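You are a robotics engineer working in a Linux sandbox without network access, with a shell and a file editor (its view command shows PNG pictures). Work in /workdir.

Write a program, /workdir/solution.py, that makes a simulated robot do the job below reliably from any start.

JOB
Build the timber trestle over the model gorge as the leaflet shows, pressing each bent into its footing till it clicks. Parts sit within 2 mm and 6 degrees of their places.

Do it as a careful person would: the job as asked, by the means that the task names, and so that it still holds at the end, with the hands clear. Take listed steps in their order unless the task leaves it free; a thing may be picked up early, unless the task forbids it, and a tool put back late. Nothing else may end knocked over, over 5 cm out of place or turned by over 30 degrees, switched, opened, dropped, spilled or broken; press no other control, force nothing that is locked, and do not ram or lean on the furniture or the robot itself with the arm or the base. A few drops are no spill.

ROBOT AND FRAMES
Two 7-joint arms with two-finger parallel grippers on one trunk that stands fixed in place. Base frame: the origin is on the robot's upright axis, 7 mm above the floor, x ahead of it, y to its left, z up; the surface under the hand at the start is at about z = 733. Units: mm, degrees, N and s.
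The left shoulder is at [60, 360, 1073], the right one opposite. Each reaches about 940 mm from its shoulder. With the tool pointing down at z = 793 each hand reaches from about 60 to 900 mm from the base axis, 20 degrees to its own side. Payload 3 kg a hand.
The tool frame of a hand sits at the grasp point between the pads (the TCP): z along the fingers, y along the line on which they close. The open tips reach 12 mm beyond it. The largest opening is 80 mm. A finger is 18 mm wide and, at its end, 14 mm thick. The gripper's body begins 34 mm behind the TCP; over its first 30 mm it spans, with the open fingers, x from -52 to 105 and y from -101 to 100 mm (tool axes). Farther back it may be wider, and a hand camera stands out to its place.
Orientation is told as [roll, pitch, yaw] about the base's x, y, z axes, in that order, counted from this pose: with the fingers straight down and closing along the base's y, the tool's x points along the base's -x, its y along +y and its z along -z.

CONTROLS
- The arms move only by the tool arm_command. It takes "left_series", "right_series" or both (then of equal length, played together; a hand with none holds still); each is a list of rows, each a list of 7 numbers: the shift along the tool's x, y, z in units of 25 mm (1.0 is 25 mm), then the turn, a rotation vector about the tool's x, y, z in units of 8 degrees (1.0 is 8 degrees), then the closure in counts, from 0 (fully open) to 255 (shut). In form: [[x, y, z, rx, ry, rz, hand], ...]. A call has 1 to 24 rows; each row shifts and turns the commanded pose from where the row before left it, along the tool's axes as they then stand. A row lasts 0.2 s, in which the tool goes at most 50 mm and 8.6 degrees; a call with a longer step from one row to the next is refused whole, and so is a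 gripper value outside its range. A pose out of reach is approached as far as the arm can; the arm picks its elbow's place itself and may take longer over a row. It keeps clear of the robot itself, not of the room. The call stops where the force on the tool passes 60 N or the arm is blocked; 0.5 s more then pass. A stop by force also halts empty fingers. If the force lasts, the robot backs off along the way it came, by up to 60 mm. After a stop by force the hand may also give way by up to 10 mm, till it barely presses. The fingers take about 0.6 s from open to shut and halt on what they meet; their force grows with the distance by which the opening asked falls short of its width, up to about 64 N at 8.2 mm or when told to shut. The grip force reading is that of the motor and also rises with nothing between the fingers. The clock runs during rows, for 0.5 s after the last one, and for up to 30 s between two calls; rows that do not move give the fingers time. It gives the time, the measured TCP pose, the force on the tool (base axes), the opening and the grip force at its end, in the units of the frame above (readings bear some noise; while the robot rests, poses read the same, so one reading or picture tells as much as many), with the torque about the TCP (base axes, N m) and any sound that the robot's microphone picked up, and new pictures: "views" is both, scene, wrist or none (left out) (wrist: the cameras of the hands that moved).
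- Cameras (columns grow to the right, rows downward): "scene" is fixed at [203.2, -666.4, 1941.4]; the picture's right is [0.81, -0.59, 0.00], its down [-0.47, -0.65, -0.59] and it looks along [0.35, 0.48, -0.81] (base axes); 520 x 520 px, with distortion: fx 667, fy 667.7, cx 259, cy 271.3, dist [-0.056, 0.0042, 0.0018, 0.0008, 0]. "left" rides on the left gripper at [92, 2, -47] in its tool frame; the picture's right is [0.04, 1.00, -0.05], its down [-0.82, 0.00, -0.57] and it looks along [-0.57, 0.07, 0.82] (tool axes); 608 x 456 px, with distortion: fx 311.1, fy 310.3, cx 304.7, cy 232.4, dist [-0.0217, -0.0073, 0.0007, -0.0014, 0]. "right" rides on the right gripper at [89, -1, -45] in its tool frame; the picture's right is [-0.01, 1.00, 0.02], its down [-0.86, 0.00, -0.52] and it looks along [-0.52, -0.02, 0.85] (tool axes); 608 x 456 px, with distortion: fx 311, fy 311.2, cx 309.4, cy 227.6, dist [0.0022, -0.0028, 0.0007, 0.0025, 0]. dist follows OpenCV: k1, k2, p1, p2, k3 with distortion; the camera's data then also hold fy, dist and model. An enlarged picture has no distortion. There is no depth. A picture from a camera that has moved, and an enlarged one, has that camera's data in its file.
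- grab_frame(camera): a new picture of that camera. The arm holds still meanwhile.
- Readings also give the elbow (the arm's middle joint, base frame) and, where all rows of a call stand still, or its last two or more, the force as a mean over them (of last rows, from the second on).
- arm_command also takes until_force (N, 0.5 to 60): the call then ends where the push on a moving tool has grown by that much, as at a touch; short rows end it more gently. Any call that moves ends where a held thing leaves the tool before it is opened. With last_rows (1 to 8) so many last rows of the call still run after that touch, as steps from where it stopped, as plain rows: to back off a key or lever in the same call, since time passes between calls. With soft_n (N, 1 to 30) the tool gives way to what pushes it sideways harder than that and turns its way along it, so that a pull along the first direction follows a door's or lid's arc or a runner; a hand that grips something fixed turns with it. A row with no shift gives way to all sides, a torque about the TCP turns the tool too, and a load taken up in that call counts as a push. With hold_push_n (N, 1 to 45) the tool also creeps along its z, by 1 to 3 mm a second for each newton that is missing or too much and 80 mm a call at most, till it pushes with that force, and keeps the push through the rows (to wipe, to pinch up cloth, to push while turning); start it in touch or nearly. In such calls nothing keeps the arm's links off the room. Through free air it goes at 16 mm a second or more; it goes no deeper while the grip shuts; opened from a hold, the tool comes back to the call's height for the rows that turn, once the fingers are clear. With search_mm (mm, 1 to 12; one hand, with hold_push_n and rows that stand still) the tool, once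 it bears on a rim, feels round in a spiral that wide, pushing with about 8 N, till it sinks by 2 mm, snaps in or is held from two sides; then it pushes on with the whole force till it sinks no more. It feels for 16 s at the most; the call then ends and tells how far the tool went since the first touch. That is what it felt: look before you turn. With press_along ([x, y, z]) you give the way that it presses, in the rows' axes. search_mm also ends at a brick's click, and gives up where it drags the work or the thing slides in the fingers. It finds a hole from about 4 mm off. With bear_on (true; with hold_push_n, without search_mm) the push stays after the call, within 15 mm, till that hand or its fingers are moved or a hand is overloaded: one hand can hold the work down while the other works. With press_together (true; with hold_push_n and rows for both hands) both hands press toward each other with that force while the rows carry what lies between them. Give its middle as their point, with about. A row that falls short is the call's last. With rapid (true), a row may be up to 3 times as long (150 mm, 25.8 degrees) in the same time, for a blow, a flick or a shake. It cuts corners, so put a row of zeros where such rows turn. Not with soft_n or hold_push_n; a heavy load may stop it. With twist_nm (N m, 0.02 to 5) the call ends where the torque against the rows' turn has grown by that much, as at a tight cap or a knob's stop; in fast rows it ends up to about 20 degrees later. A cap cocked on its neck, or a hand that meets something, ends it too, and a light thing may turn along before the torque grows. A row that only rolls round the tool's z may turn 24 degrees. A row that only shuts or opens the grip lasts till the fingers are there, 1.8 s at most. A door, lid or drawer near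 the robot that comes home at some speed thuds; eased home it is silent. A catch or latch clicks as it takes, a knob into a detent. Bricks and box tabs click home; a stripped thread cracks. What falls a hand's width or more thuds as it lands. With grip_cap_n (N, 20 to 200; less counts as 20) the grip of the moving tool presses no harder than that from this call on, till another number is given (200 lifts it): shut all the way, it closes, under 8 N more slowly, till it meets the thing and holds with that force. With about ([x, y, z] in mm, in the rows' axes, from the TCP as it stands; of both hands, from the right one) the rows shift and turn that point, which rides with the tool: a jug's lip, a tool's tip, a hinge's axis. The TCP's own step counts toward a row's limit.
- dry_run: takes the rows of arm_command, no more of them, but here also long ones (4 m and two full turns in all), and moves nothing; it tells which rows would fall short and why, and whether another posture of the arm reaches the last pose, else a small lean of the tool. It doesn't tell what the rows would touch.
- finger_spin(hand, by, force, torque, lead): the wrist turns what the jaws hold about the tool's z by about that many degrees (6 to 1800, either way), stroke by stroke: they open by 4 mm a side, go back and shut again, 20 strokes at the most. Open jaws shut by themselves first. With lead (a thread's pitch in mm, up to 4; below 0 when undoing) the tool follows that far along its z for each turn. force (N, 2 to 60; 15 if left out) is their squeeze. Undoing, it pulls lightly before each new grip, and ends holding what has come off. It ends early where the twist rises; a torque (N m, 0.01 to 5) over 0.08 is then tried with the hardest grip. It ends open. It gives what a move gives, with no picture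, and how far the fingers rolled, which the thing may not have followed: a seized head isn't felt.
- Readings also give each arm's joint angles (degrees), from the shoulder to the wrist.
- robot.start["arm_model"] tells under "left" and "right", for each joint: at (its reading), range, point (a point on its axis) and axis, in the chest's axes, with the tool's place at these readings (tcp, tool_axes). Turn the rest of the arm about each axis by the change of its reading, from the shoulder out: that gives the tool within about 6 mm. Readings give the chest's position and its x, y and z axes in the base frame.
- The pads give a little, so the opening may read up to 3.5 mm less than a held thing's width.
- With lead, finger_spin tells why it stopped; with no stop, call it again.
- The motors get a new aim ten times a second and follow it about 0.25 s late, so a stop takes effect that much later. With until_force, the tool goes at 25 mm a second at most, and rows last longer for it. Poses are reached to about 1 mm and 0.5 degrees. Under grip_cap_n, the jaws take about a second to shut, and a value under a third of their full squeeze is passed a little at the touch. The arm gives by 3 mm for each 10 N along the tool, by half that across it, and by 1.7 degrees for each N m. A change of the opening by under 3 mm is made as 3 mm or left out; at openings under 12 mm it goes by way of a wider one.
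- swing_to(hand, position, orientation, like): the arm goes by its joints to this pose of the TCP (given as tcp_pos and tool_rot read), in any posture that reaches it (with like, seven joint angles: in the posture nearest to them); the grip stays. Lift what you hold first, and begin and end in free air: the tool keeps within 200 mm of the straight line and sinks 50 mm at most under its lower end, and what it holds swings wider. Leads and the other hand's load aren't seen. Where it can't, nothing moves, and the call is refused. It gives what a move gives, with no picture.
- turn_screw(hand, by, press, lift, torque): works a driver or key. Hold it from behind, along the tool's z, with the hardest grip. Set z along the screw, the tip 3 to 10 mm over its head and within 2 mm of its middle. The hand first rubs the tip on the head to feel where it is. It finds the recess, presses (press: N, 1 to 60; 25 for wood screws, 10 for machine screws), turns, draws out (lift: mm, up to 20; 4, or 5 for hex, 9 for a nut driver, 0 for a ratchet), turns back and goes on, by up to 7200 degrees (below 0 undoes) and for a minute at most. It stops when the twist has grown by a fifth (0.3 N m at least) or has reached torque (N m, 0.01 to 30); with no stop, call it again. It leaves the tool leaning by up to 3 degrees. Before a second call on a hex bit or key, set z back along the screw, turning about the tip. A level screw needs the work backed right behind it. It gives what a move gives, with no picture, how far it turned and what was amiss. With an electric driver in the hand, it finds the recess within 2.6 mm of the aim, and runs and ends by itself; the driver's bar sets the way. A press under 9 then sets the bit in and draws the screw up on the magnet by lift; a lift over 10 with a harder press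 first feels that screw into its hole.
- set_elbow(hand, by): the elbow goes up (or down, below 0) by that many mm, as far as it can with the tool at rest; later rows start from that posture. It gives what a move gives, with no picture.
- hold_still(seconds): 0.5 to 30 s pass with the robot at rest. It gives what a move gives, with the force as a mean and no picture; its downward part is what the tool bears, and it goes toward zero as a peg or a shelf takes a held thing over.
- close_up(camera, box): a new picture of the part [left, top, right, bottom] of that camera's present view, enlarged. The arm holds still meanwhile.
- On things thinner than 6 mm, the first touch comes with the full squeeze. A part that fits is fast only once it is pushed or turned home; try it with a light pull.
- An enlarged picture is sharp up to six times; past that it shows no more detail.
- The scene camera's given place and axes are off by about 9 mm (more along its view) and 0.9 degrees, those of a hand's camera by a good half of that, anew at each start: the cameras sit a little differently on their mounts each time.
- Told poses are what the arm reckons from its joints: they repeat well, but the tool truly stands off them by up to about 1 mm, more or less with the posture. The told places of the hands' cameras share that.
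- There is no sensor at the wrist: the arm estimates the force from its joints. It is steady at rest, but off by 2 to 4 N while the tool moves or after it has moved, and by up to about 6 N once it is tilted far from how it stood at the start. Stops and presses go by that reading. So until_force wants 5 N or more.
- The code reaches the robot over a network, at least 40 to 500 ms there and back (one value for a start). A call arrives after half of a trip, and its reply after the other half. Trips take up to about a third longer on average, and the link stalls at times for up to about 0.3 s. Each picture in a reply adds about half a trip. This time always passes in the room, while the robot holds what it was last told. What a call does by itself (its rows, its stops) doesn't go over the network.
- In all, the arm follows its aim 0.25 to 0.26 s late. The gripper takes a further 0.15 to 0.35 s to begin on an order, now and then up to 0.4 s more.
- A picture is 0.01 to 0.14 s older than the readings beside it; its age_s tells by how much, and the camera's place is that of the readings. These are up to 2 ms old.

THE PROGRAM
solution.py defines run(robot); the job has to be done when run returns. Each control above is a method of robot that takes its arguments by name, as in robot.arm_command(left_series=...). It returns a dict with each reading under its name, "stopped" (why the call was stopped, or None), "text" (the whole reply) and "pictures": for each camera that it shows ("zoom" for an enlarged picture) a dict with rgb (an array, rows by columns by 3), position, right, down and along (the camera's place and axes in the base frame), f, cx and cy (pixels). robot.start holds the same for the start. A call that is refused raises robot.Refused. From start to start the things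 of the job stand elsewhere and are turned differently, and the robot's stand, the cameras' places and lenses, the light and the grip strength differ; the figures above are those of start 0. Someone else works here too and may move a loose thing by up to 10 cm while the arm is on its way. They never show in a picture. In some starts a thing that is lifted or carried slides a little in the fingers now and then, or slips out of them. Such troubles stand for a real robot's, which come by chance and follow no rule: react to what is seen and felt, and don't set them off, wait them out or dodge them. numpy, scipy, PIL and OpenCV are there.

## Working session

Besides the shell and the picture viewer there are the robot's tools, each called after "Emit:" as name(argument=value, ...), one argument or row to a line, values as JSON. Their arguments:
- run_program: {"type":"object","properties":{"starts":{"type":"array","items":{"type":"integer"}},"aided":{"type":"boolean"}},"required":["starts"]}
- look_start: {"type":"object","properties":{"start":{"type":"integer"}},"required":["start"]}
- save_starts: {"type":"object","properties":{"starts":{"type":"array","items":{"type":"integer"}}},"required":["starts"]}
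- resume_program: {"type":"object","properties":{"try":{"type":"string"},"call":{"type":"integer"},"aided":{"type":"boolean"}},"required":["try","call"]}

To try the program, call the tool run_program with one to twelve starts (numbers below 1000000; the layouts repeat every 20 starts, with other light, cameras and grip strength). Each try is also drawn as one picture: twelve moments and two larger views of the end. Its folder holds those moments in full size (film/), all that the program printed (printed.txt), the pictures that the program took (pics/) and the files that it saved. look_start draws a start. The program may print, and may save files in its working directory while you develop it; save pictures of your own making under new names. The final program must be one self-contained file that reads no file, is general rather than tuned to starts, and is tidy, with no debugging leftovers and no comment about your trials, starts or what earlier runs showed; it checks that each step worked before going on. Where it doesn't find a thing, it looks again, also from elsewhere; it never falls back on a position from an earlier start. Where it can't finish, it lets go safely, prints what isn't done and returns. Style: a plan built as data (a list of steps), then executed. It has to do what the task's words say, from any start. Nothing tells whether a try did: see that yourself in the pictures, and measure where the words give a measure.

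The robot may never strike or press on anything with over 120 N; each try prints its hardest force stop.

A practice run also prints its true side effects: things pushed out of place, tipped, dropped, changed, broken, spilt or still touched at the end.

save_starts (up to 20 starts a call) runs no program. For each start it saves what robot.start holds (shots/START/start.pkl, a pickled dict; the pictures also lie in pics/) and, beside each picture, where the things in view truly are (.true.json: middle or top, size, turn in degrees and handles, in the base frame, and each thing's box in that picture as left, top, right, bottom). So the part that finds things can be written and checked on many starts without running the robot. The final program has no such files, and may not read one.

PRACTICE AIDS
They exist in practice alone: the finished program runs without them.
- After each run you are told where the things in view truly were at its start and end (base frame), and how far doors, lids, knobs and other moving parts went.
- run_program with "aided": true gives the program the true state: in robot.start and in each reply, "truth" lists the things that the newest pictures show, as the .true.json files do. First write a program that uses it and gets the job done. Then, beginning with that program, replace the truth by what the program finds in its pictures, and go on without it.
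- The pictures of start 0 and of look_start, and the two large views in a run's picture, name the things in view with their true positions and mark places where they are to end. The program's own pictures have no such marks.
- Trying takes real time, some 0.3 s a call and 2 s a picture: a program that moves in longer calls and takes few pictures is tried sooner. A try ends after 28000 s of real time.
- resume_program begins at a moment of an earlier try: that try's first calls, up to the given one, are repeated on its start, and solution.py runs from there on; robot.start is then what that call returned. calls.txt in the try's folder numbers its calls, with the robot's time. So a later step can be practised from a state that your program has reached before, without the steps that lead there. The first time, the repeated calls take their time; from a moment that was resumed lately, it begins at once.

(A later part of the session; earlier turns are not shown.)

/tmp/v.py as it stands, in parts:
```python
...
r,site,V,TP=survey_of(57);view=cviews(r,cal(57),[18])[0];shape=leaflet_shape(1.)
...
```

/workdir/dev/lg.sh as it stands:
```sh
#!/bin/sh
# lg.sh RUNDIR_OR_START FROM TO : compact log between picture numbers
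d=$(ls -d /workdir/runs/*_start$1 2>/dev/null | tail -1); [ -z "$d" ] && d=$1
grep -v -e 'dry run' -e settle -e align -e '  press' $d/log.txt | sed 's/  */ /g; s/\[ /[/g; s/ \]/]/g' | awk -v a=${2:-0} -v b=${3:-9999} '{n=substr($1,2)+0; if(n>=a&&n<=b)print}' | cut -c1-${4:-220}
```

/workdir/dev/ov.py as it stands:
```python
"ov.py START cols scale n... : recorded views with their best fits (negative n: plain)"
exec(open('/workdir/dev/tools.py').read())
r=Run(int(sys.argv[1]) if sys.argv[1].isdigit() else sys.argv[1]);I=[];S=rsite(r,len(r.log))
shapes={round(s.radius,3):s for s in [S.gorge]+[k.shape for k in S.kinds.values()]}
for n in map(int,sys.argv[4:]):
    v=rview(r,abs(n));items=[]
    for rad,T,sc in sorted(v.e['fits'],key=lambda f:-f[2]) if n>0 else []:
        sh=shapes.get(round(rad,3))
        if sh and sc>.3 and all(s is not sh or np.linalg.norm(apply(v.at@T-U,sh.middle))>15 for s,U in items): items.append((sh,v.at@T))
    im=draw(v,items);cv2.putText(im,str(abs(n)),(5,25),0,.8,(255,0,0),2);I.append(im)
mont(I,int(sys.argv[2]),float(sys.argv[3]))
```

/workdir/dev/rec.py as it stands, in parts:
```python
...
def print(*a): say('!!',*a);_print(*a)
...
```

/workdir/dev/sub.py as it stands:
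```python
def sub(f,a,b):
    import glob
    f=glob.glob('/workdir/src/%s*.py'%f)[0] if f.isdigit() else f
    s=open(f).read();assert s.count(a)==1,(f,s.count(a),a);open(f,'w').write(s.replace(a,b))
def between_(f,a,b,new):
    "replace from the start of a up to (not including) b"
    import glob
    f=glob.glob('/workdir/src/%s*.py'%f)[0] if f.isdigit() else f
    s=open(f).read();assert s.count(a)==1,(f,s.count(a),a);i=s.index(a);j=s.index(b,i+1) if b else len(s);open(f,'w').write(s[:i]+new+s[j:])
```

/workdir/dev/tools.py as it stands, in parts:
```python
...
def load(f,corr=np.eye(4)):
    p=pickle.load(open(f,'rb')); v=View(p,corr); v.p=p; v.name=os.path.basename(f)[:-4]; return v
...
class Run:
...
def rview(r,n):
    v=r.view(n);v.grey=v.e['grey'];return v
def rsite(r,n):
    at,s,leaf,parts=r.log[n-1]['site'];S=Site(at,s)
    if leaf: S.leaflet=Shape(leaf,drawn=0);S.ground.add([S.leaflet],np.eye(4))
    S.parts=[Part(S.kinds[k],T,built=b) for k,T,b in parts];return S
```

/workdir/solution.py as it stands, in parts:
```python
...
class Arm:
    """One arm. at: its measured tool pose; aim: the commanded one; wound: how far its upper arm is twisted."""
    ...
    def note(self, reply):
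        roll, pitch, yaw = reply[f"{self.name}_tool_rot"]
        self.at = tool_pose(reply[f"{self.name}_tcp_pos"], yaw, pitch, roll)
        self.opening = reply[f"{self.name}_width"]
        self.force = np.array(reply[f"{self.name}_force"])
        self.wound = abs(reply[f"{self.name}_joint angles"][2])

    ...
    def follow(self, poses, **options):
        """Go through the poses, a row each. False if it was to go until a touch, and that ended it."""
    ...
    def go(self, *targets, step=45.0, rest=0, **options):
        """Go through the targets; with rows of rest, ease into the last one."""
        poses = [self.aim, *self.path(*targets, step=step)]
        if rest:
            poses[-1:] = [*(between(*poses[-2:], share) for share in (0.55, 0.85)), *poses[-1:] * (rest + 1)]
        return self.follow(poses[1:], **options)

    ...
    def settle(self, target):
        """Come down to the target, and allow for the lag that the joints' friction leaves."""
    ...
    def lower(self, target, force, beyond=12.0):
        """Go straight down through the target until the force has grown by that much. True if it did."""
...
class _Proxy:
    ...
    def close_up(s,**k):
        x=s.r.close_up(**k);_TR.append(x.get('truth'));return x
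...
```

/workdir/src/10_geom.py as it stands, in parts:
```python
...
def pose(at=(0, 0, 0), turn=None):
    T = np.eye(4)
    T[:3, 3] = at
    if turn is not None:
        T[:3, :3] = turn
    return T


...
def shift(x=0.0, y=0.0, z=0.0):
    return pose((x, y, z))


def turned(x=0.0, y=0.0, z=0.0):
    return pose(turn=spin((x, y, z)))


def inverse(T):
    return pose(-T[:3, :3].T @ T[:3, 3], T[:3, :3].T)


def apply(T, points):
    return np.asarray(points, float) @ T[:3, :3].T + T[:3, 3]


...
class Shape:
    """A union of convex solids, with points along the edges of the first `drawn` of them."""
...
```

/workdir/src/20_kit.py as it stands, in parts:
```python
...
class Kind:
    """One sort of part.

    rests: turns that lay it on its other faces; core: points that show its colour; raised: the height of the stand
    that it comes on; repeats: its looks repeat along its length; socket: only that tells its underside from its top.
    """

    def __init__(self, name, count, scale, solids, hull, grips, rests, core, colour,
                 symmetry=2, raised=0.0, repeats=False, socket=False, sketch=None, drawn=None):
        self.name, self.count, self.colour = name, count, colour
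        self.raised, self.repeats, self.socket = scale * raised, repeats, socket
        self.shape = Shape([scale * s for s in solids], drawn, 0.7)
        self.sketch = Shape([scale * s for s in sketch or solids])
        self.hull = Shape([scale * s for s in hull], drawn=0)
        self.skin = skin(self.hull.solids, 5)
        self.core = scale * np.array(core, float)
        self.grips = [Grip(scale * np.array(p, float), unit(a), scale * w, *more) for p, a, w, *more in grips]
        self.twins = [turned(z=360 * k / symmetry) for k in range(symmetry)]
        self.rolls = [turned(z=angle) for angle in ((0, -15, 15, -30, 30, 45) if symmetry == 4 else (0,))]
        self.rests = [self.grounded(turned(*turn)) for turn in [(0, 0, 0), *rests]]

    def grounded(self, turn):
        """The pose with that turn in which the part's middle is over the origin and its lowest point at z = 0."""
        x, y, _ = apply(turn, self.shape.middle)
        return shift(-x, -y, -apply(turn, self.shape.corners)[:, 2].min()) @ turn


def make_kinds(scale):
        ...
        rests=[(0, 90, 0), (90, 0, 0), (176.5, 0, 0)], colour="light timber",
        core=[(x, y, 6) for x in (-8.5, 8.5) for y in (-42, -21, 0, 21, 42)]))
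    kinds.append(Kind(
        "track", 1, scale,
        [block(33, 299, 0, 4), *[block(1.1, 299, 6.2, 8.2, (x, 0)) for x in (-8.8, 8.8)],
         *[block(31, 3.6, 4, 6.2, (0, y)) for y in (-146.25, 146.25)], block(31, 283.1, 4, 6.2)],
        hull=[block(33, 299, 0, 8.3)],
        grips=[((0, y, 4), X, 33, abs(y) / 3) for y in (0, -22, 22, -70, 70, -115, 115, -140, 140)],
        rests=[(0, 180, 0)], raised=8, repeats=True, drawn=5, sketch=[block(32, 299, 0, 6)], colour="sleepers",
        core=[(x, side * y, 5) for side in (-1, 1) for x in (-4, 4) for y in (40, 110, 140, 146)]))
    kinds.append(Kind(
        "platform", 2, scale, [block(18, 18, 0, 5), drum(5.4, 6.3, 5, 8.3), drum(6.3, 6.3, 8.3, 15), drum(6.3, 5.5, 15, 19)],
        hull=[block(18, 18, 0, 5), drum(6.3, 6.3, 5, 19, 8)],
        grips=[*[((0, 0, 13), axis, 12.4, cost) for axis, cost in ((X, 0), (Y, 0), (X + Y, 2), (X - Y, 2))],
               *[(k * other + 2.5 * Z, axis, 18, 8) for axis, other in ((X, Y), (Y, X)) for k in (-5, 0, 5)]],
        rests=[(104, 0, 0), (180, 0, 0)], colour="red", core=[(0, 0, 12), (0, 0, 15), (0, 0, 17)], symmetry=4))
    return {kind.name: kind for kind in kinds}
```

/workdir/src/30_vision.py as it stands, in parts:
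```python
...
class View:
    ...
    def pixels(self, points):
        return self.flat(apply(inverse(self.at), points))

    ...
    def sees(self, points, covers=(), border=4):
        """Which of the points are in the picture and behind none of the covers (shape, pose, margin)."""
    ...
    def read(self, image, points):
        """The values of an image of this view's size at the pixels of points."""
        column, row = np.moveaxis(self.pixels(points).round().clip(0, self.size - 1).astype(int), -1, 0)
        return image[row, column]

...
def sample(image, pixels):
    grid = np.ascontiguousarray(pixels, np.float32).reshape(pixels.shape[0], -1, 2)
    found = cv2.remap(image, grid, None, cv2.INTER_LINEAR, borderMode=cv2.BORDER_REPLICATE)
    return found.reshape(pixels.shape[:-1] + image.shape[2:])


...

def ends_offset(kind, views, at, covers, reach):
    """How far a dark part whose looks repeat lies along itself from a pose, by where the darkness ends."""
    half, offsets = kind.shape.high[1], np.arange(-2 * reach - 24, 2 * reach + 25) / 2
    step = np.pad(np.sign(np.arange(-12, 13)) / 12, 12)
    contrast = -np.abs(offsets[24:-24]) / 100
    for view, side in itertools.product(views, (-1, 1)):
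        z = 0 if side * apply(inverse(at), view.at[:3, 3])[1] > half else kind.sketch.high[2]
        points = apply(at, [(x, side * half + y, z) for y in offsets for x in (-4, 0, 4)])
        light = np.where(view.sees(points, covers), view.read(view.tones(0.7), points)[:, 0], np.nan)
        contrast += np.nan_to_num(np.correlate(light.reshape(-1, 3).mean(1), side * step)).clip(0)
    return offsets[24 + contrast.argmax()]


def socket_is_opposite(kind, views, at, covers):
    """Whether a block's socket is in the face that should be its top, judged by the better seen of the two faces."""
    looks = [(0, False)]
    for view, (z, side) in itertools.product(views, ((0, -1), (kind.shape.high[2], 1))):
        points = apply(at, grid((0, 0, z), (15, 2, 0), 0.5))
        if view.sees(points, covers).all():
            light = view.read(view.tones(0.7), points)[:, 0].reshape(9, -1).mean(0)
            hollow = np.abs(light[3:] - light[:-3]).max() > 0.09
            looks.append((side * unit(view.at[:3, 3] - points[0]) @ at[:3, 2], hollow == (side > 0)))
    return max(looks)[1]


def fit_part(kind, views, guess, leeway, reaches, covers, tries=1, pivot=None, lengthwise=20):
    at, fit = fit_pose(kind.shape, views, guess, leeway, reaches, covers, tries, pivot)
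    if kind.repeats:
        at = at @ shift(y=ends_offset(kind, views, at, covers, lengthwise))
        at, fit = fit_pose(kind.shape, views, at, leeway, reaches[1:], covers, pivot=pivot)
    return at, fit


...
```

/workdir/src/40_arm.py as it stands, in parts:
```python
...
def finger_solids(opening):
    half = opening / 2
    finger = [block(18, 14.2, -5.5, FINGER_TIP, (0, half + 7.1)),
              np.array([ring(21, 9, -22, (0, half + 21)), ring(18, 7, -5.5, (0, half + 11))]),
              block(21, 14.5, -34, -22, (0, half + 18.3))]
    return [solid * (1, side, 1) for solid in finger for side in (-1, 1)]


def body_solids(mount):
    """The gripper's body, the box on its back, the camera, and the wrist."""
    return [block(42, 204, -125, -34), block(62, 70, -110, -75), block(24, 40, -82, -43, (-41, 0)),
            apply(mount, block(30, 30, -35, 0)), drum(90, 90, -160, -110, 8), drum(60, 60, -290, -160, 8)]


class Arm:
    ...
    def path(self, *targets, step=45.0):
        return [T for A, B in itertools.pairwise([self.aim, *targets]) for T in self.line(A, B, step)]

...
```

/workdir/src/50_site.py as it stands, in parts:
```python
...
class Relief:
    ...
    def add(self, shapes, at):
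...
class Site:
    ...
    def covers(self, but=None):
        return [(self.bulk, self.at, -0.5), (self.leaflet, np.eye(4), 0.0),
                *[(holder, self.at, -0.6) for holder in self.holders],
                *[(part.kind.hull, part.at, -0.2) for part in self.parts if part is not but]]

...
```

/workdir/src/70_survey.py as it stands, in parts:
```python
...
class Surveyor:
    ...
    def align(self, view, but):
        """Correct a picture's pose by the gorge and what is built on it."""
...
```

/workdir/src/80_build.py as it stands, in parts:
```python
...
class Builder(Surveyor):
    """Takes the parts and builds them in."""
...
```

View /tmp/m.png

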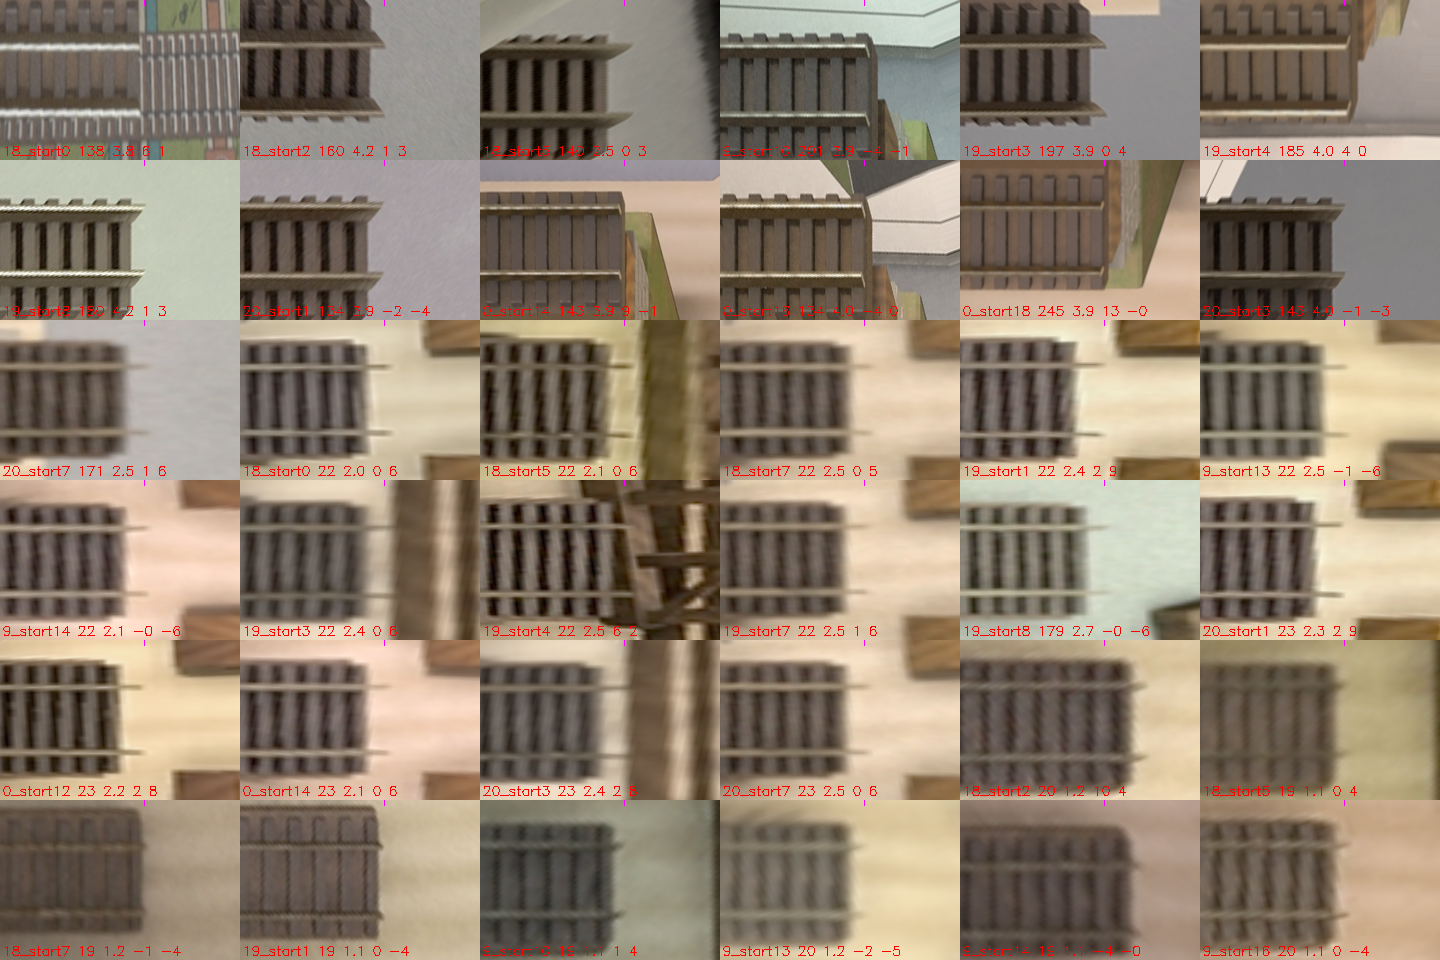

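```bash
cd /workdir; cat > dev/t31.py <<'EOF'
"compare estimators of the track's end on single views"
exec(open('/workdir/dev/tools.py').read())
def ties_offset(kind, views, at, covers, reach, tau=.15, w=1, xs=11, back=3):
    half = kind.shape.high[1]
    step = half / 23 / 12
    n = int(reach / step)
    stations = step * np.arange(-n - 12*(back+1), n + 12)
    weights = np.r_[np.full(12*back, -w), np.ones(12)] / 12
    offsets = step * np.arange(-n, n + 1)
    support = -np.abs(offsets) / 100
    for view, side in itertools.product(views, (-1, 1)):
        points = apply(at, [(x, side * (half + y), kind.sketch.high[2]) for y in stations for x in np.linspace(-xs, xs, 12)])
        tones = np.where(view.sees(points, covers)[:, None], sample(view.tones(0.7), view.pixels(points)[None])[0], np.nan).reshape(-1, 12, 3)
        change = np.square(tones[12:] - tones[:-12]).sum(2)
        breaks = (change / (change + tau ** 2)).mean(1)
        support += np.correlate(np.nan_to_num(breaks - 0.3), weights)[::side]
    return offsets[support.argmax()]
D=pickle.load(open('/tmp/trk.pkl','rb'));R={};KK={};out=[]
P=[(.15,1,11,3),(.25,1,11,3),(.1,1,11,3),(.15,.5,11,3),(.15,1,6,3),(.15,1,11,1),(.25,1,11,1),(.25,1,14,2)]
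for d,n,s,F,cov,z,up in D:
    if d not in R: R={d:Run(d)};K=make_kinds(s)['track']
    v=rview(R[d],n);cov=[(Shape(so,drawn=0),a,g) for so,a,g in cov]
    G=F@shift(y=5)
    out.append([z,up,5+ends_offset(K,[v],G,cov,20),*[5+ties_offset(K,[v],G,cov,20,*p) for p in P]])
out=np.array(out);np.save('/tmp/trk.npy',out)
for name,m in (('far',out[:,0]<1.6),('mid',(out[:,0]>=1.6)&(out[:,1]==0)),('on trestle',(out[:,0]>=1.6)&(out[:,1]==1))):
    e=np.abs(out[m,2:]);print(name,m.sum(),'>2.5:',(e>2.5).sum(0),'>5:',(e>5).sum(0),'med',np.median(e,0))
EOF
time python3 dev/t31.py
```

```text
far 323 >2.5: [49 32 41 32 37 40 35 38 42] >5: [11  5 13  5  6  5  6 13 12] med [1.   0.76 0.7  0.87 0.76 0.83 0.76 0.7  0.73]
mid 24 >2.5: [1 4 4 4 4 4 3 4 3] >5: [1 0 0 0 0 0 0 0 0] med [0.5  1.51 1.48 1.96 1.48 1.62 1.51 1.48 1.48]
on trestle 183 >2.5: [50  3  1  3  1  2  3  1  1] >5: [23  0  0  0  0  0  0  0  0] med [1.   0.95 0.75 1.01 0.82 0.82 0.95 0.75 0.75]
real	1m1.503s
user	1m2.294s
sys	0m1.259s
```

```bash
cd /workdir; cat > /tmp/e.py <<'EOF'
exec(open('/workdir/dev/sub.py').read())
between_('30','def ends_offset(','def socket_is_opposite','''def ends_offset(kind, views, at, covers, reach):
    """How far the track lies along itself from a pose, by where its picture stops repeating from tie to tie."""
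    half, top, step = kind.shape.high[1], kind.sketch.high[2], kind.pitch / 12
    count = int(reach / step)
    offsets = step * np.arange(-count, count + 1)
    support = -np.abs(offsets) / 100
    for view, side in itertools.product(views, (-1, 1)):
        _, y, z = apply(inverse(at), view.at[:3, 3])
        end = half + np.clip(2.2 * (side * y - half) / max(z, 1), -1.4, 1.4)
        points = apply(at, [(x, side * (end + step * k), top) for k in range(-count - 36, count + 12) for x in range(-11, 12, 2)])
        tones = np.where(view.sees(points, covers)[:, None], sample(view.tones(0.7), view.pixels(points)[None])[0], np.nan)
        tones = tones.reshape(-1, 12, 3)
        change = np.square(tones[12:] - tones[:-12]).sum(2)
        breaks = np.nan_to_num((change / (change + 0.2 ** 2)).mean(1) - 0.3)
        support += np.correlate(breaks, np.repeat([-1, -1, 1], 12) / 12)[::side]
    return offsets[support.argmax()]


''')
sub('30','    if kind.repeats:','    if kind.pitch:')
sub('20','repeats: its looks repeat along its length;','pitch: that of its ties, if it has any;')
sub('20','raised=0.0, repeats=False,','raised=0.0, pitch=0.0,')
sub('20','self.raised, self.repeats, self.socket = scale * raised, repeats, socket','self.raised, self.pitch, self.socket = scale * raised, scale * pitch, socket')
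sub('20','repeats=True','pitch=6.5')
EOF
python3 /tmp/e.py; cat > dev/t33.py <<'EOF'
"in-hand fits of the track on recorded triples, from various offsets along it"
exec(open('/workdir/dev/tools.py').read())
def say(*a): pass
for d in sorted(glob.glob('/workdir/runs/0[12][890]_start*')):
    if not os.path.exists(d+'/log.txt') or '/010_' in d: continue
    r=Run(d);ns=[];on=False
    for l in open(d+'/log.txt'):
        if 'STEP' in l: on='track' in l and 'clear' not in l
        if on and ('in hand' in l or 'CHECK' in l): ns.append(int(l[1:].split()[0]))
    res=[]
    for n in ns[:3]+ns[3:][-2:]:
        S=rsite(r,n);K=S.kinds['track'];V=[rview(r,m) for m in (n-2,n-1,n)];o=r.log[n-1]
        t=[t for m in (n-2,n-1,n) for t in r.log[m-1]['truth'] if t['name']=='bridge track']
        if not t or t[0]['tilt']>2 or V[0].arm==o['arm']: continue
        t=t[0];g=[x for ee in r.log[:n] for x in ee['truth'] or [] if x['name']=='model gorge'][-1];off=S.at[:3,3]-(*g['centre'][:2],g['foot_top_z'][0])
        T=pose(np.add(t['centre'],off))@turned(z=t['yaw']+90)@pose(-K.shape.middle)
        part=[p for p in S.parts if p.kind is K][0];part.at=T
        for v in V[:2]: v.covers.append((Shape(finger_solids(o['opening'])+body_solids(inverse(o['at'])@o['told']),drawn=0),o['at'],1.5))
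        B=Builder.__new__(Builder);B.site=S
        for v in V: B.align(v,part)
        turn=np.degrees(1/50);e=[]
        for y in (0,-3,3,9):
            at,fit=fit_part(K,V,T@shift(y=y),(1.5,.7,1.5,.6*turn,2*turn,.8*turn),(3,2,1.2,.7,.5),S.covers(part),pivot=o['at']@shift(z=3))
            e.append((inverse(T)@at)[1,3])
        res.append(f'{n}:'+'/'.join(f'{x:.1f}' for x in e))
    if res: print(d[-11:],*res)
EOF
time python3 dev/t33.py
```

```text
/018_start0 140:0.4/0.4/0.4/0.4 143:0.3/0.3/0.3/0.3 146:0.4/0.4/0.4/0.4 152:0.1/0.1/0.1/0.1 179:-0.9/-2.9/-0.3/-0.4
/018_start2 162:-0.9/-0.9/-0.9/-0.9 165:-0.9/-0.9/-0.8/-0.9 168:-0.7/-0.7/-0.7/-0.7 171:-0.7/-0.7/-0.7/-0.7 234:-0.3/0.8/1.3/-0.5
/018_start5 133:0.1/-2.9/3.1/9.1 136:0.0/-3.0/3.0/9.0 139:0.0/-3.0/3.0/9.0 142:1.3/1.3/1.3/1.4 169:3.1/1.9/2.0/1.4
019_start10 200:-0.2/-0.2/-0.2/-0.2 203:0.3/0.3/0.3/0.3 206:-1.3/-0.1/-0.1/-0.1 275:-0.2/-0.2/-0.2/-0.2 312:0.6/-2.3/-1.8/1.0
/019_start3 184:-0.5/-0.5/-0.5/-0.5 187:-0.8/-0.8/-0.8/-0.8 190:-1.3/-1.3/-1.3/-1.3 199:-1.0/-1.0/-1.0/-1.0 226:-0.5/-2.9/-0.5/0.7
/019_start4 183:-1.1/-1.1/-1.1/-1.1 186:-0.8/-0.8/-0.8/-0.8 189:-1.2/-1.2/-1.2/-1.2 195:-1.1/-1.1/0.1/-1.1 236:-0.6/-2.6/-0.6/-1.6
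/019_start8 182:1.2/1.2/1.1/1.2 185:1.1/1.2/1.1/1.2 188:1.2/1.2/1.2/1.2 191:0.9/0.9/1.1/0.9 215:2.0/2.0/2.8/2.1
/020_start1 135:0.2/0.2/0.3/0.3 138:1.2/1.2/1.2/1.2 141:0.7/0.7/0.7/0.7 156:-0.0/-0.0/-0.0/-0.0 180:1.1/1.0/1.1/1.1
020_start10 195:-1.2/-1.2/-1.2/-1.2 198:-1.0/-1.0/-0.3/-1.0 201:-0.5/-0.5/-0.5/0.8 207:-1.0/-1.0/-0.9/-1.0 246:-0.7/-1.7/-0.9/-0.7
020_start14 141:0.0/0.0/0.0/0.0 144:0.5/0.5/0.5/0.5 147:0.2/0.2/0.2/0.2 483:0.3/0.3/0.3/0.3 522:0.2/0.2/2.5/1.4
020_start16 127:-0.7/-0.7/-0.7/-0.7 130:-1.2/-1.2/-1.2/-1.2 133:-0.9/-0.9/-1.0/-0.9 217:-0.2/-0.3/-0.3/-0.3 241:-0.9/-1.2/-0.1/-0.1
020_start18 135:-0.8/-0.8/-0.8/-0.8 138:-2.1/-3.3/-2.1/-2.1 141:-1.7/-0.5/-0.5/-0.5 531:-1.5/-2.2/-1.5/-1.5 534:-0.6/-0.6/-0.6/-0.6
/020_start3 141:-0.3/-0.3/-0.3/-0.4 144:-0.1/-0.1/-0.1/-0.1 147:0.1/0.1/0.1/0.1 150:0.1/0.0/0.0/0.0 177:0.6/1.0/1.7/1.0
/020_start7 156:1.1/1.1/1.1/1.1 159:0.4/0.4/1.0/0.4 162:1.1/1.1/1.1/1.1 171:1.2/1.2/1.2/1.2 212:1.2/1.2/1.3/1.3
real	2m6.262s
user	3m17.895s
sys	0m0.302s
```

```bash
cd /workdir; python3 dev/ov.py runs/018_start5 3 0.7 167 168 169 131 132 133; cp /tmp/m.png /tmp/a.png;  python3 dev/ov.py 14 3 0.7 520 521 522; cp /tmp/m.png /tmp/b.png; python3 -c "
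from PIL import Image;import numpy as np
Image.fromarray(np.vstack([np.array(Image.open(f'/tmp/{x}.png')) for x in 'ab'])).save('/tmp/m.png')"; grep -h CHECK runs/020*/log.txt | sed 's/  */ /g' | awk '{print $NF, $(NF-1), $(NF-2)}' | tr '\n' ';' | cut -c1-2200
```

```text
0.78] [0.17 0.65];0.46] [0.34 ];0.44] [0.36 0.89];0.57] [0.39 0.86];0.36] [0.28 0.86];0.26] [1.01 0.65];0.19] [0.31 0.78];0.14] [0.15 0.83];0.83] [1.59 0.82];0.17] [0.25 0.78];0.78] [0.15 ];0.57] [0.15 0.65];0.48] [0.29 0.84];] 0.4 [0.09;0.44] [0.59 0.79];] 1.1 [0.97;0.18] [0.24 0.87];0.25] [0.1 0.53];0.27] [0.69 0.77];0.32] [0.15 0.78];0.68] [0.22 0.67];0.47] [0.26 0.67];0.58] [0.14 0.91];0.48] [0.26 0.94];0.28] [0.27 ];0.28] [0.43 0.77];0.42] [0.17 0.84];0.38] [0.18 0.83];1.18] [0.96 0.83];0.25] [0.12 0.81];0.52] [0.13 0.88];0.91] [0.25 0.74];0.49] [0.39 0.71];0.31] [0.13 0.76];0.16] [0.53 0.71];0.88] [0.07 0.69];0.19] [0.18 0.82];0.45] [0.13 0.79];0.51] [0.55 0.71];0.33] [0.19 0.77];0.86] [0.18 0.68];0.76] [0.22 0.67];0.44] [0.17 0.84];0.45] [0.14 0.81];0.45] [0.29 0.78];0.55] [0.28 0.89];0.98] [0.63 0.79];0.38] [0.25 0.81];0.42] [0.18 0.83];0.35] [0.39 ];] -0.1 0.81;0.33] [0.29 0.92];-0.17] 0.64 [;1.05] [0.56 0.85];-0.12] 0.05 [;0.82] [0.42 0.68];0.61] [0.28 0.66];0.49] [0.35 ];0.49] [0.29 0.66];0.39] [0.2 0.65];0.07] [0.64 0.64];0.06] [0.43 0.84];] 0.8 [0.69;-0.21] 0.63 [;-0.04] 0.29 [;
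```

View /tmp/m.png

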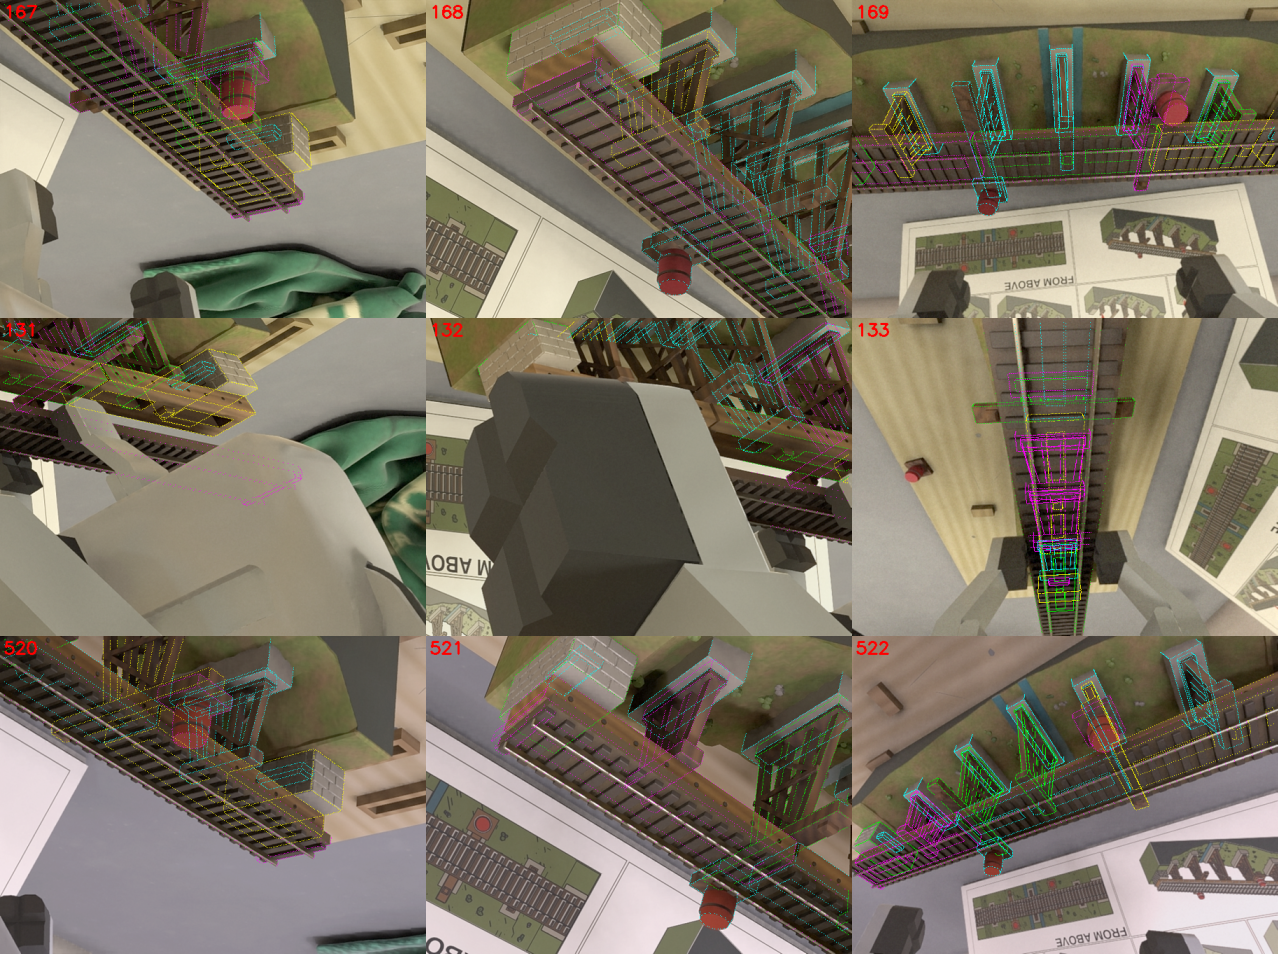

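```bash
cd /workdir; cat dev/p0.py; grep close_up runs/020_start12/calls.txt | sed -n '70,73p'; n=$(grep close_up runs/020_start12/calls.txt | sed -n '71p' | cut -d' ' -f1); sed -n "$((n-3)),$((n+6))p" runs/020_start12/calls.txt; grep -e settle -e touch -e again runs/020_start12/log.txt | sed 's/  */ /g' | sed -n '22,50p' | cut -c1-90
```

```text
import numpy as np
np.set_printoptions(precision=1,suppress=True)
class P:
    def __init__(s,robot,h='left'):
        s.r=robot;s.h=h;s.p0=np.array(robot.start[h+'_tcp_pos']);s.r0=np.array(robot.start[h+'_tool_rot']);s.base={l.split(':')[0] for l in robot.start['text'].splitlines() if not l.startswith(('stop','heard'))}
    def show(s,tag,x):
        print(tag,np.array(x[s.h+'_tcp_pos'])-s.p0,np.array(x[s.h+'_tool_rot'])-s.r0,'F',np.array(x[s.h+'_force']),x[s.h+'_width'],[l[:230] for l in x['text'].splitlines() if l.split(':')[0] not in s.base and 'mean' not in l]);return x
    def c(s,tag,d,n=1,g=255,**k): return s.show(tag,s.r.arm_command(**{s.h+'_series':[[*(np.array(d)/25).tolist(),0,0,0,g]]*n},**k))
312 577.5 s close_up
313 577.6 s close_up
316 584.8 s close_up
317 584.9 s close_up
310 575.5 s arm_command
311 577.5 s arm_command
312 577.5 s close_up
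313 577.6 s close_up
314 582.4 s arm_command
315 584.7 s arm_command
316 584.8 s close_up
317 584.9 s close_up
318 590.8 s arm_command
319 592.8 s arm_command
[ 60 694] settle [-0.13 0.32 -0.43] 0.17
[ 62 719] settle [-0.02 0.28 -0.89] 0.14
[ 62 720] settle [ 0.18 -0.32 0.31] 0.14
[ 64 733] touch [0.76 0.05 1.37] [-0.15 0.06 0.07] [ 0.5 0. -0.2] 0
[ 66 757] settle [ 0.09 -0.67 -0.35] 0.32
[ 67 787] settle [ 0.44 -0.57 0.9 ] 0.26
[ 67 788] settle [ 0.44 0.03 -0.4 ] 0.26
[ 69 816] settle [0.16 0.39 1.21] 0.41
[ 69 817] settle [ 0.46 -0.41 -0.59] 0.19
[ 69 819] settle [ 0.36 -0.51 0.11] 0.19
[ 71 831] touch [ 0.93 -0.07 3.84] [-0.36 0.01 -0.21] [-0.8 -0.8 0.5] 0
[ 71 835] again [ 1.13 -0.37 3.84] [-0.26 0.02 -0.21] [-0.3 -1.1 1.4] 0
[ 73 856] settle [-0.18 0.05 -0.35] 0.48
[ 75 869] settle [-0.05 0.53 -0.57] 0.37
[ 77 878] touch [ 0.82 -0.6 3.83] [ 0.22 -0.13 0.28] [1.4 0.1 0.2] 0
[ 77 882] again [ 0.82 -0.4 3.63] [ 0.05 -0.64 0.18] [0.8 0.2 0.9] 0
[ 79 898] settle [ 0.18 0.01 -0.65] 0.25
[ 81 909] touch [ 0.11 -0.39 4.35] [-0.14 -0.26 -0.11] [-0.2 -0.4 1.6] 0
[ 81 914] again [ 1.01 -1.09 4.25] [-0.03 -0.46 -0. ] [-0.2 -0.3 0.9] 0
[ 83 926] settle [-0.01 -0.22 -0.04] 0.32
[ 85 939] settle [-0.07 0.21 -0.01] 0.16
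[ 87 946] touch [ 1.33 -0.66 3.59] [0.08 0.11 0.33] [ 2. -0.8 0. ] 0
[ 87 950] again [ 0.43 -0.56 3.29] [ 0.01 -0.4 0.33] [ 0.1 -0.6 -0.5] 0
[ 89 963] settle [ 0.03 -0.36 -0.1 ] 0.33
[ 91 975] settle [-0.02 0.2 -0.25] 0.24
[ 93 982] touch [ 0.55 -0.04 3.68] [-0.11 0.1 0.26] [ 0.5 -1.2 0.2] 0
[ 93 986] again [ 0.75 -0.44 3.58] [-0.19 -0.41 0.26] [ 1. -1.6 0.5] 0
[ 95 995] settle [-0.2 -0.1 -0.81] 0.23
[ 95 997] settle [-0.1 -0.2 0.19] 0.23
```

```bash
cd /workdir; cat > dev/ts.py <<'EOF'
"ts.py RUNGLOB: number of touches per fitted part"
import glob,sys,re
for d in sorted(glob.glob(f'/workdir/runs/{sys.argv[1]}_start*/log.txt')):
    out=[]
    for l in open(d):
        if 'STEP fit' in l: out.append(l.split('the ')[1][:2]+':')
        if out:
            if ' touch ' in l: out[-1]+='t'
            if ' again ' in l: out[-1]+='a'
            if ' wiggle ' in l: out[-1]+='w'
            if 'GRASP' in l: out[-1]+='G'
            if 'Setback' in l: out[-1]+='!'
    print(d.split('/')[-2],*[o[:22] for o in out])
EOF
python3 dev/ts.py 020
```

```text
020_start1 ta:Gt me:Gt me:Gt sh:Gt sh:Gt ab:Gta ab:Gt st:Gt st:Gt st:Gt tr:Gtt pl:Gt pl:Gt
020_start10 ta:Gt me:G!Gt me:Gtat sh:Gtatata sh:G!Gt ab:Gt ab:Gt st:Gt st:Gt st:G!Gt tr:Gt pl:G!Gt pl:GGt
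020_start12 ta:Gt me:Gta me:Gt sh:Gtatatatatatata!!!!
020_start14 ta:Gt me:Gtat me:Gt sh:Gt sh:Gt ab:Gt ab:Gt st:Gt st:Gta st:Gt tr:Gttatatatatat!Gtata pl:G!Gt pl:GGt
020_start16 ta:Gt me:Gt me:Gt sh:Gt sh:Gt ab:Gta ab:Gt st:Gt st:Gta st:Gt tr:Gtatatatatata pl:Gt pl:Gta
020_start18 ta:Gt me:Gt me:Gt sh:Gt sh:Gt ab:GGt ab:Gt st:Gt st:Gt st:Gt tr:Gtattatattta!Gtttat
020_start3 ta:Gt me:Gt me:Gt sh:Gt sh:Gt ab:Gt ab:GGGt st:Gt st:Gta st:Gta tr:Gt pl:Gt pl:Gt
020_start7 ta:Gt me:Gt me:Gt sh:Gt sh:Gt ab:G!Gt ab:Gt st:Gtatata st:Gt st:Gt tr:Gt pl:GGt pl:Gtat
```

```bash
cd /workdir; cat > dev/p1.py <<'EOF'

np.set_printoptions(precision=1,suppress=True)
def say(*a): pass
def mk(robot,name):
    a=Arm.__new__(Arm);a.robot,a.name,a.clicks=robot,name,[];a.side=1 if name=='left' else -1;a.shoulder=np.array([60,360*a.side,1073.])
    a.note(robot.hold_still(seconds=.5));a.aim,a.closure=a.at,255;return a
def wiggle(arm,target,load,radius,n=24,turns=3):
    z=arm.at[2,3]-target[2,3]-load
    k=np.linspace(0,1,n)
    r=radius*np.minimum(np.minimum(k*1.6,1),(1-k)*8)
    arm.follow([shift(ri*np.cos(2*np.pi*turns*ki),ri*np.sin(2*np.pi*turns*ki),z)@target for ki,ri in zip(k,r)])
def run(robot):
    arm=mk(robot,'left');goal=shift(.24,.44,-6.6)@arm.at
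    rel=lambda:arm.at[:3,3]-goal[:3,3]
    for mode in ((2,1.5),(3,2),'search'):
        for off in ((.6,0),(1.5,0),(-2,0),(0,1.8),(0,-1.5),(1,-1)):
            t=shift(*off)@goal
            arm.settle(shift(z=6.5)@t);arm.lower(t,6);a=rel()
            if mode=='search':
                x=robot.arm_command(left_series=[[0,0,0,0,0,0,255]]*2,hold_push_n=9,search_mm=3);arm.note(x);arm.aim=arm.at;txt=str(x['stopped'])+str([l[:160] for l in x['text'].splitlines() if 'touch' in l or 'felt' in l])
            else: wiggle(arm,t,*mode);txt=''
            print(mode,off,a,'->',rel(),arm.force,len(arm.clicks),txt)
            arm.go(shift(z=7)@arm.aim,step=2)
    robot.close_up(camera='right',box=[200,150,400,300])
EOF
cat src/10*.py src/20*.py src/30*.py src/40*.py dev/p1.py > solution.py
```

```text
(no output)
```

Emit:
resume_program(
  try="020_start12",
  call=317,
)

```text
start 12: the program ran to its end; ended at 810 s after 85 calls; force stops 0; side effects: tr bent0 is still touched; picture: runs/021_start12/film.png
truly, at the start (base frame, mm): stone abutment middle [809.0, 71.0, 756.0], turned -105.0 degrees; fire barrel platform middle [687.0, 297.0, 756.0], turned -56.0 degrees; stone abutment middle [806.0, -124.0, 756.0], turned 73.0 degrees; fire barrel platform middle [566.0, -73.0, 743.0], turned -81.0 degrees; stringer span middle [636.0, -126.0, 753.0], turned -87.0 degrees; stringer span middle [690.0, -123.0, 753.0], turned -87.0 degrees; stringer span middle [743.0, -120.0, 753.0], turned -87.0 degrees; bridge track middle [649.0, 103.0, 759.0], turned -87.0 degrees; short trestle bent middle [616.0, 355.0, 766.0], turned 85.0 degrees; medium trestle bent middle [749.0, 345.0, 776.0], turned 87.0 degrees; tall trestle bent middle [640.0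, 285.0, 782.0], turned 93.0 degrees; medium trestle bent middle [720.0, 387.0, 776.0], turned 112.0 degrees; short trestle bent middle [638.0, 327.0, 766.0], turned 93.0 degrees
truly, at the end (base frame, mm): stone abutment middle [549.0, -210.0, 743.0], turned -87.0 degrees; fire barrel platform middle [689.0, 298.0, 756.0], turned -57.0 degrees; stone abutment middle [800.0, -124.0, 756.0], turned 72.0 degrees; fire barrel platform middle [566.0, -73.0, 743.0], turned -81.0 degrees; stringer span middle [630.0, -123.0, 753.0], turned -88.0 degrees; stringer span middle [684.0, -121.0, 753.0], turned -88.0 degrees; stringer span middle [738.0, -119.0, 753.0], turned -88.0 degrees; bridge track middle [500.0, -21.0, 738.0], turned -87.0 degrees; short trestle bent middle [729.0, 17.0, 814.0], turned 92.0 degrees; medium trestle bent middle [727.0, 63.0, 804.0], turned 92.0 degrees; tall trestle bent middle [725.0, 110.0, 796.0], turned 92.0 degrees; medium trestle bent middle [723.0, 156.0, 802.0], turned 93.0 degrees; short trestle bent middle [641.0, 329.0, 766.0], turned 92.0 degrees; model gorge middle [725.0, 109.0, 783.0], turned -88.0 degrees; trestle board middle [705.0, 108.0, 745.0], turned -88.0 degrees; trestle leaflet middle [984.0, 104.0, 857.0], turned -84.0 degrees
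(2, 1.5) (0.6, 0) [ 1.4 -0.1  6.9] -> [ 1.2 -0.8  6.6] [ 0.4 -1.9  5.5] 0 
(2, 1.5) (1.5, 0) [2.  0.3 6.5] -> [ 2.3 -1.2  6.9] [-1.5 -1.6  3.5] 0 
(2, 1.5) (-2, 0) [-1.6  0.1  4.1] -> [-1.5 -0.1  4. ] [-0.6  0.4  5.1] 0 
(2, 1.5) (0, 1.8) [0.7 1.4 6.8] -> [0.5 1.1 6.6] [ 0.4 -1.8  4.7] 0 
(2, 1.5) (0, -1.5) [ 0.8 -2.   6.7] -> [ 0.1 -2.1  6.8] [-0.6 -0.6  3. ] 0 
(2, 1.5) (1, -1) [ 1.7 -1.   6.7] -> [ 1.6 -1.4  6.7] [ 0.5 -2.8  4. ] 0 
(3, 2) (0.6, 0) [ 1.1 -0.5  6.9] -> [ 1.2 -1.4  6.7] [ 0.3 -0.1  4.7] 0 
(3, 2) (1.5, 0) [ 1.9 -0.2  6.5] -> [ 1.7 -1.1  6.6] [ 1.9 -0.6  5. ] 0 
(3, 2) (-2, 0) [-1.8  0.2  4.3] -> [-1.3 -0.3  4.2] [ 0.1 -0.9  6.9] 0 
(3, 2) (0, 1.8) [0.2 1.6 6.5] -> [-0.5  0.4  4.2] [-0.6 -1.4  3.8] 0 
(3, 2) (0, -1.5) [ 0.7 -2.1  6.7] -> [ 1.1 -3.5  6.6] [-0.7 -2.6  4.5] 0 
(3, 2) (1, -1) [ 1.6 -1.6  6.7] -> [ 1.8 -2.6  6.6] [-0.4 -1.3  4.7] 0 
search (0.6, 0) [ 0.9 -0.3  6.7] -> [-0.7  0.6  3. ] [ 0.6 -2.3  1.2] 0 stopped in row 2 (left hand): it sank and bears again, or is held from two sides; the commanded pose is now the measured one['the left tool went since the first touch: [-2.0, 1.3, -3.6]']
search (1.5, 0) [ 1.7 -0.3  3. ] -> [ 2.7 -3.5  3. ] [3.6 5.8 8.3] 0 None['the left tool went since the first touch: [1.0, -3.2, -0.1]']
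search (-2, 0) [-1.5  0.8  9. ] -> [-4.7  3.1  2.8] [ 0.  -0.5  1.4] 0 stopped in row 2 (left hand): it sank and bears again, or is held from two sides; the commanded pose is now the measured one['the left tool went since the first touch: [-3.2, 2.4, -6.0]']
search (0, 1.8) [0.8 1.8 8.2] -> [-1.7  4.   2.7] [-1.7 -1.7  0.5] 0 stopped in row 2 (left hand): it sank and bears again, or is held from two sides; the commanded pose is now the measured one['the left tool went since the first touch: [-2.2, 1.9, -5.5]']
search (0, -1.5) [ 0.2 -1.5  8.2] -> [-0.1  1.   2.4] [-1.2 -0.9  1.4] 0 stopped in row 2 (left hand): it sank and bears again, or is held from two sides; the commanded pose is now the measured one['the left tool went since the first touch: [-0.4, 2.7, -5.6]']
search (1, -1) [ 1.3 -1.   8.2] -> [-3.2  0.7  2.4] [ 0.2 -0.7  1.5] 0 stopped in row 2 (left hand): it sank and bears again, or is held from two sides; the commanded pose is now the measured one['the left tool went since the first touch: [-4.8, 1.8, -6.0]']
```

```bash
cd /workdir; cat > /tmp/t.py <<'EOF'
import glob,re,numpy as np
np.set_printoptions(precision=2,suppress=True)
R=[]
for d in sorted(glob.glob('/workdir/runs/0[12][890]_start*/log.txt')):
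    for l in open(d):
        if 'GRASP' in l:
            side=1 if ' left ' in l else -1;to=np.array(re.findall(r'to \[(.*?)\]',l)[0].split(),float);r=to[:2]-(60,360*side);k=0;name=l.split('GRASP')[1].split()[0]
        if ' touch ' in l:
            k+=1;e=np.array(re.findall(r'touch \[(.*?)\]',l)[0].split(),float);u=r/np.linalg.norm(r)
            if k<4 and abs(e).max()<8: R.append((np.linalg.norm(r),e[:2]@u,side*(u[0]*e[1]-u[1]*e[0]),e[2]>2.3))
R=np.array(R)
for a,b in((500,680),(680,740),(740,780),(780,900)):
    m=(R[:,0]>a)&(R[:,0]<=b);print(a,b,m.sum(),R[m,1:].mean(0),R[m,1:3].std(0))
m=R[:,3]>0;print('rim',m.sum(),R[m,1:3].mean(0),R[m,1:3].std(0))
EOF
python3 /tmp/t.py; sh dev/lg.sh 10 0 999 190 | grep -n -e Setback -e board -e STEP -e 'MOVE' | cut -c1-260 | head -50
```

```text
500 680 27 [ 0.14 -0.14  0.22] [0.26 0.24]
680 740 121 [ 0.19 -0.07  0.21] [0.33 0.3 ]
740 780 60 [ 0.19 -0.04  0.18] [0.33 0.29]
780 900 40 [ 0.17 -0.05  0.07] [0.23 0.25]
rim 45 [0.25 0.03] [0.41 0.29]
5:[19 265] STEP clear the track in the middle
11:[23 326] STEP clear the abutment on the right
14:[29 370] STEP clear the stringer on the right
16:[32 391] STEP clear the platform on the right
17:[32 391] STEP fit the tall bent in the middle
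27:[42 479] STEP press the tall bent in the middle
28:[42 500] ** MOVE right None [746.6 -108.5 873.3] [750.98 -106.71 893.8] [0. 0. -1.75] [0.5 0.7 -1.6] 0.0 [23.3, 46.0, -4.3, 78.8, 4.0, 56.3, 19.6] []
29:[42 500] STEP fit the medium bent on the right
34:[46 538] ** MOVE left stopped in row 8 (left hand): the held thing left the tool; the commanded pose is now the measured one heard: thud [769.6 89.6 913.6] [739.05 -155.64 854.65] [-0.76 -24
35:[46 538] !! Setback (fit the medium bent on the right): stopped in row 8 (left hand): the held thing left the tool; the commanded pose is now the measured one.
36:[48 547] board [-2.01 -1.26 -0. 0. -0. 0.02] 0.91
47:[61 699] STEP press the medium bent on the right
49:[61 713] STEP fit the medium bent on the left
65:[75 878] STEP press the medium bent on the left
67:[75 907] ** MOVE right None [746.5 -61.9 870.1] [750.45 -58.73 890.9] [0. 0. -1.73] [-0.9 1.3 0.1] 0.0 [18.4, 50.3, 7.4, 71.9, -6.5, 59.4, 28.1] []
68:[75 907] STEP fit the short bent on the right
98:[102 1109] STEP press the short bent on the right
99:[102 1132] ** MOVE right None [741.8 -208.5 872.6] [746. -206.46 893.9] [0. 0. -1.73] [-0.1 0.6 0.9] 0.0 [9.0, 40.0, 4.3, 89.6, -3.7, 51.7, 16.4] []
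100:[102 1132] STEP fit the short bent on the left
109:[109 1194] !! Setback (fit the short bent on the left): it cannot be made out in the fingers.
110:[111 1217] board [-4.22 -2.25 -0. 0. -0. -0.22] 0.85
121:[121 1282] STEP press the short bent on the left
122:[121 1302] STEP fit the abutment on the left
132:[130 1348] STEP check the abutment on the left
134:[132 1351] STEP fit the abutment on the right
145:[144 1415] STEP check the abutment on the right
147:[146 1418] STEP fit the stringer on the left
157:[156 1474] STEP check the stringer on the left
159:[158 1477] STEP fit the stringer in the middle
168:[165 1514] STEP check the stringer in the middle
170:[167 1517] STEP fit the stringer on the right
174:[171 1539] !! Setback (fit the stringer on the right): it is no longer where it was.
175:[173 1546] board [0.82 0.53 -0. -0. -0. -0.14] 0.9
186:[186 1608] STEP check the stringer on the right
188:[188 1611] STEP fit the track in the middle
199:[204 1691] STEP check the track in the middle
201:[207 1696] STEP fit the platform on the left
210:[213 1732] !! Setback (fit the platform on the left): it has slid too far in the fingers.
211:[215 1752] board [0.59 0.4 -0. -0. -0. -0.15] 0.91
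221:[225 1808] STEP check the platform on the left
223:[227 1811] STEP fit the platform on the right
239:[241 1902] STEP check the platform on the right
241:[243 1905] STEP check the track in the middle
244:[246 1915] STEP check the platform on the left
```

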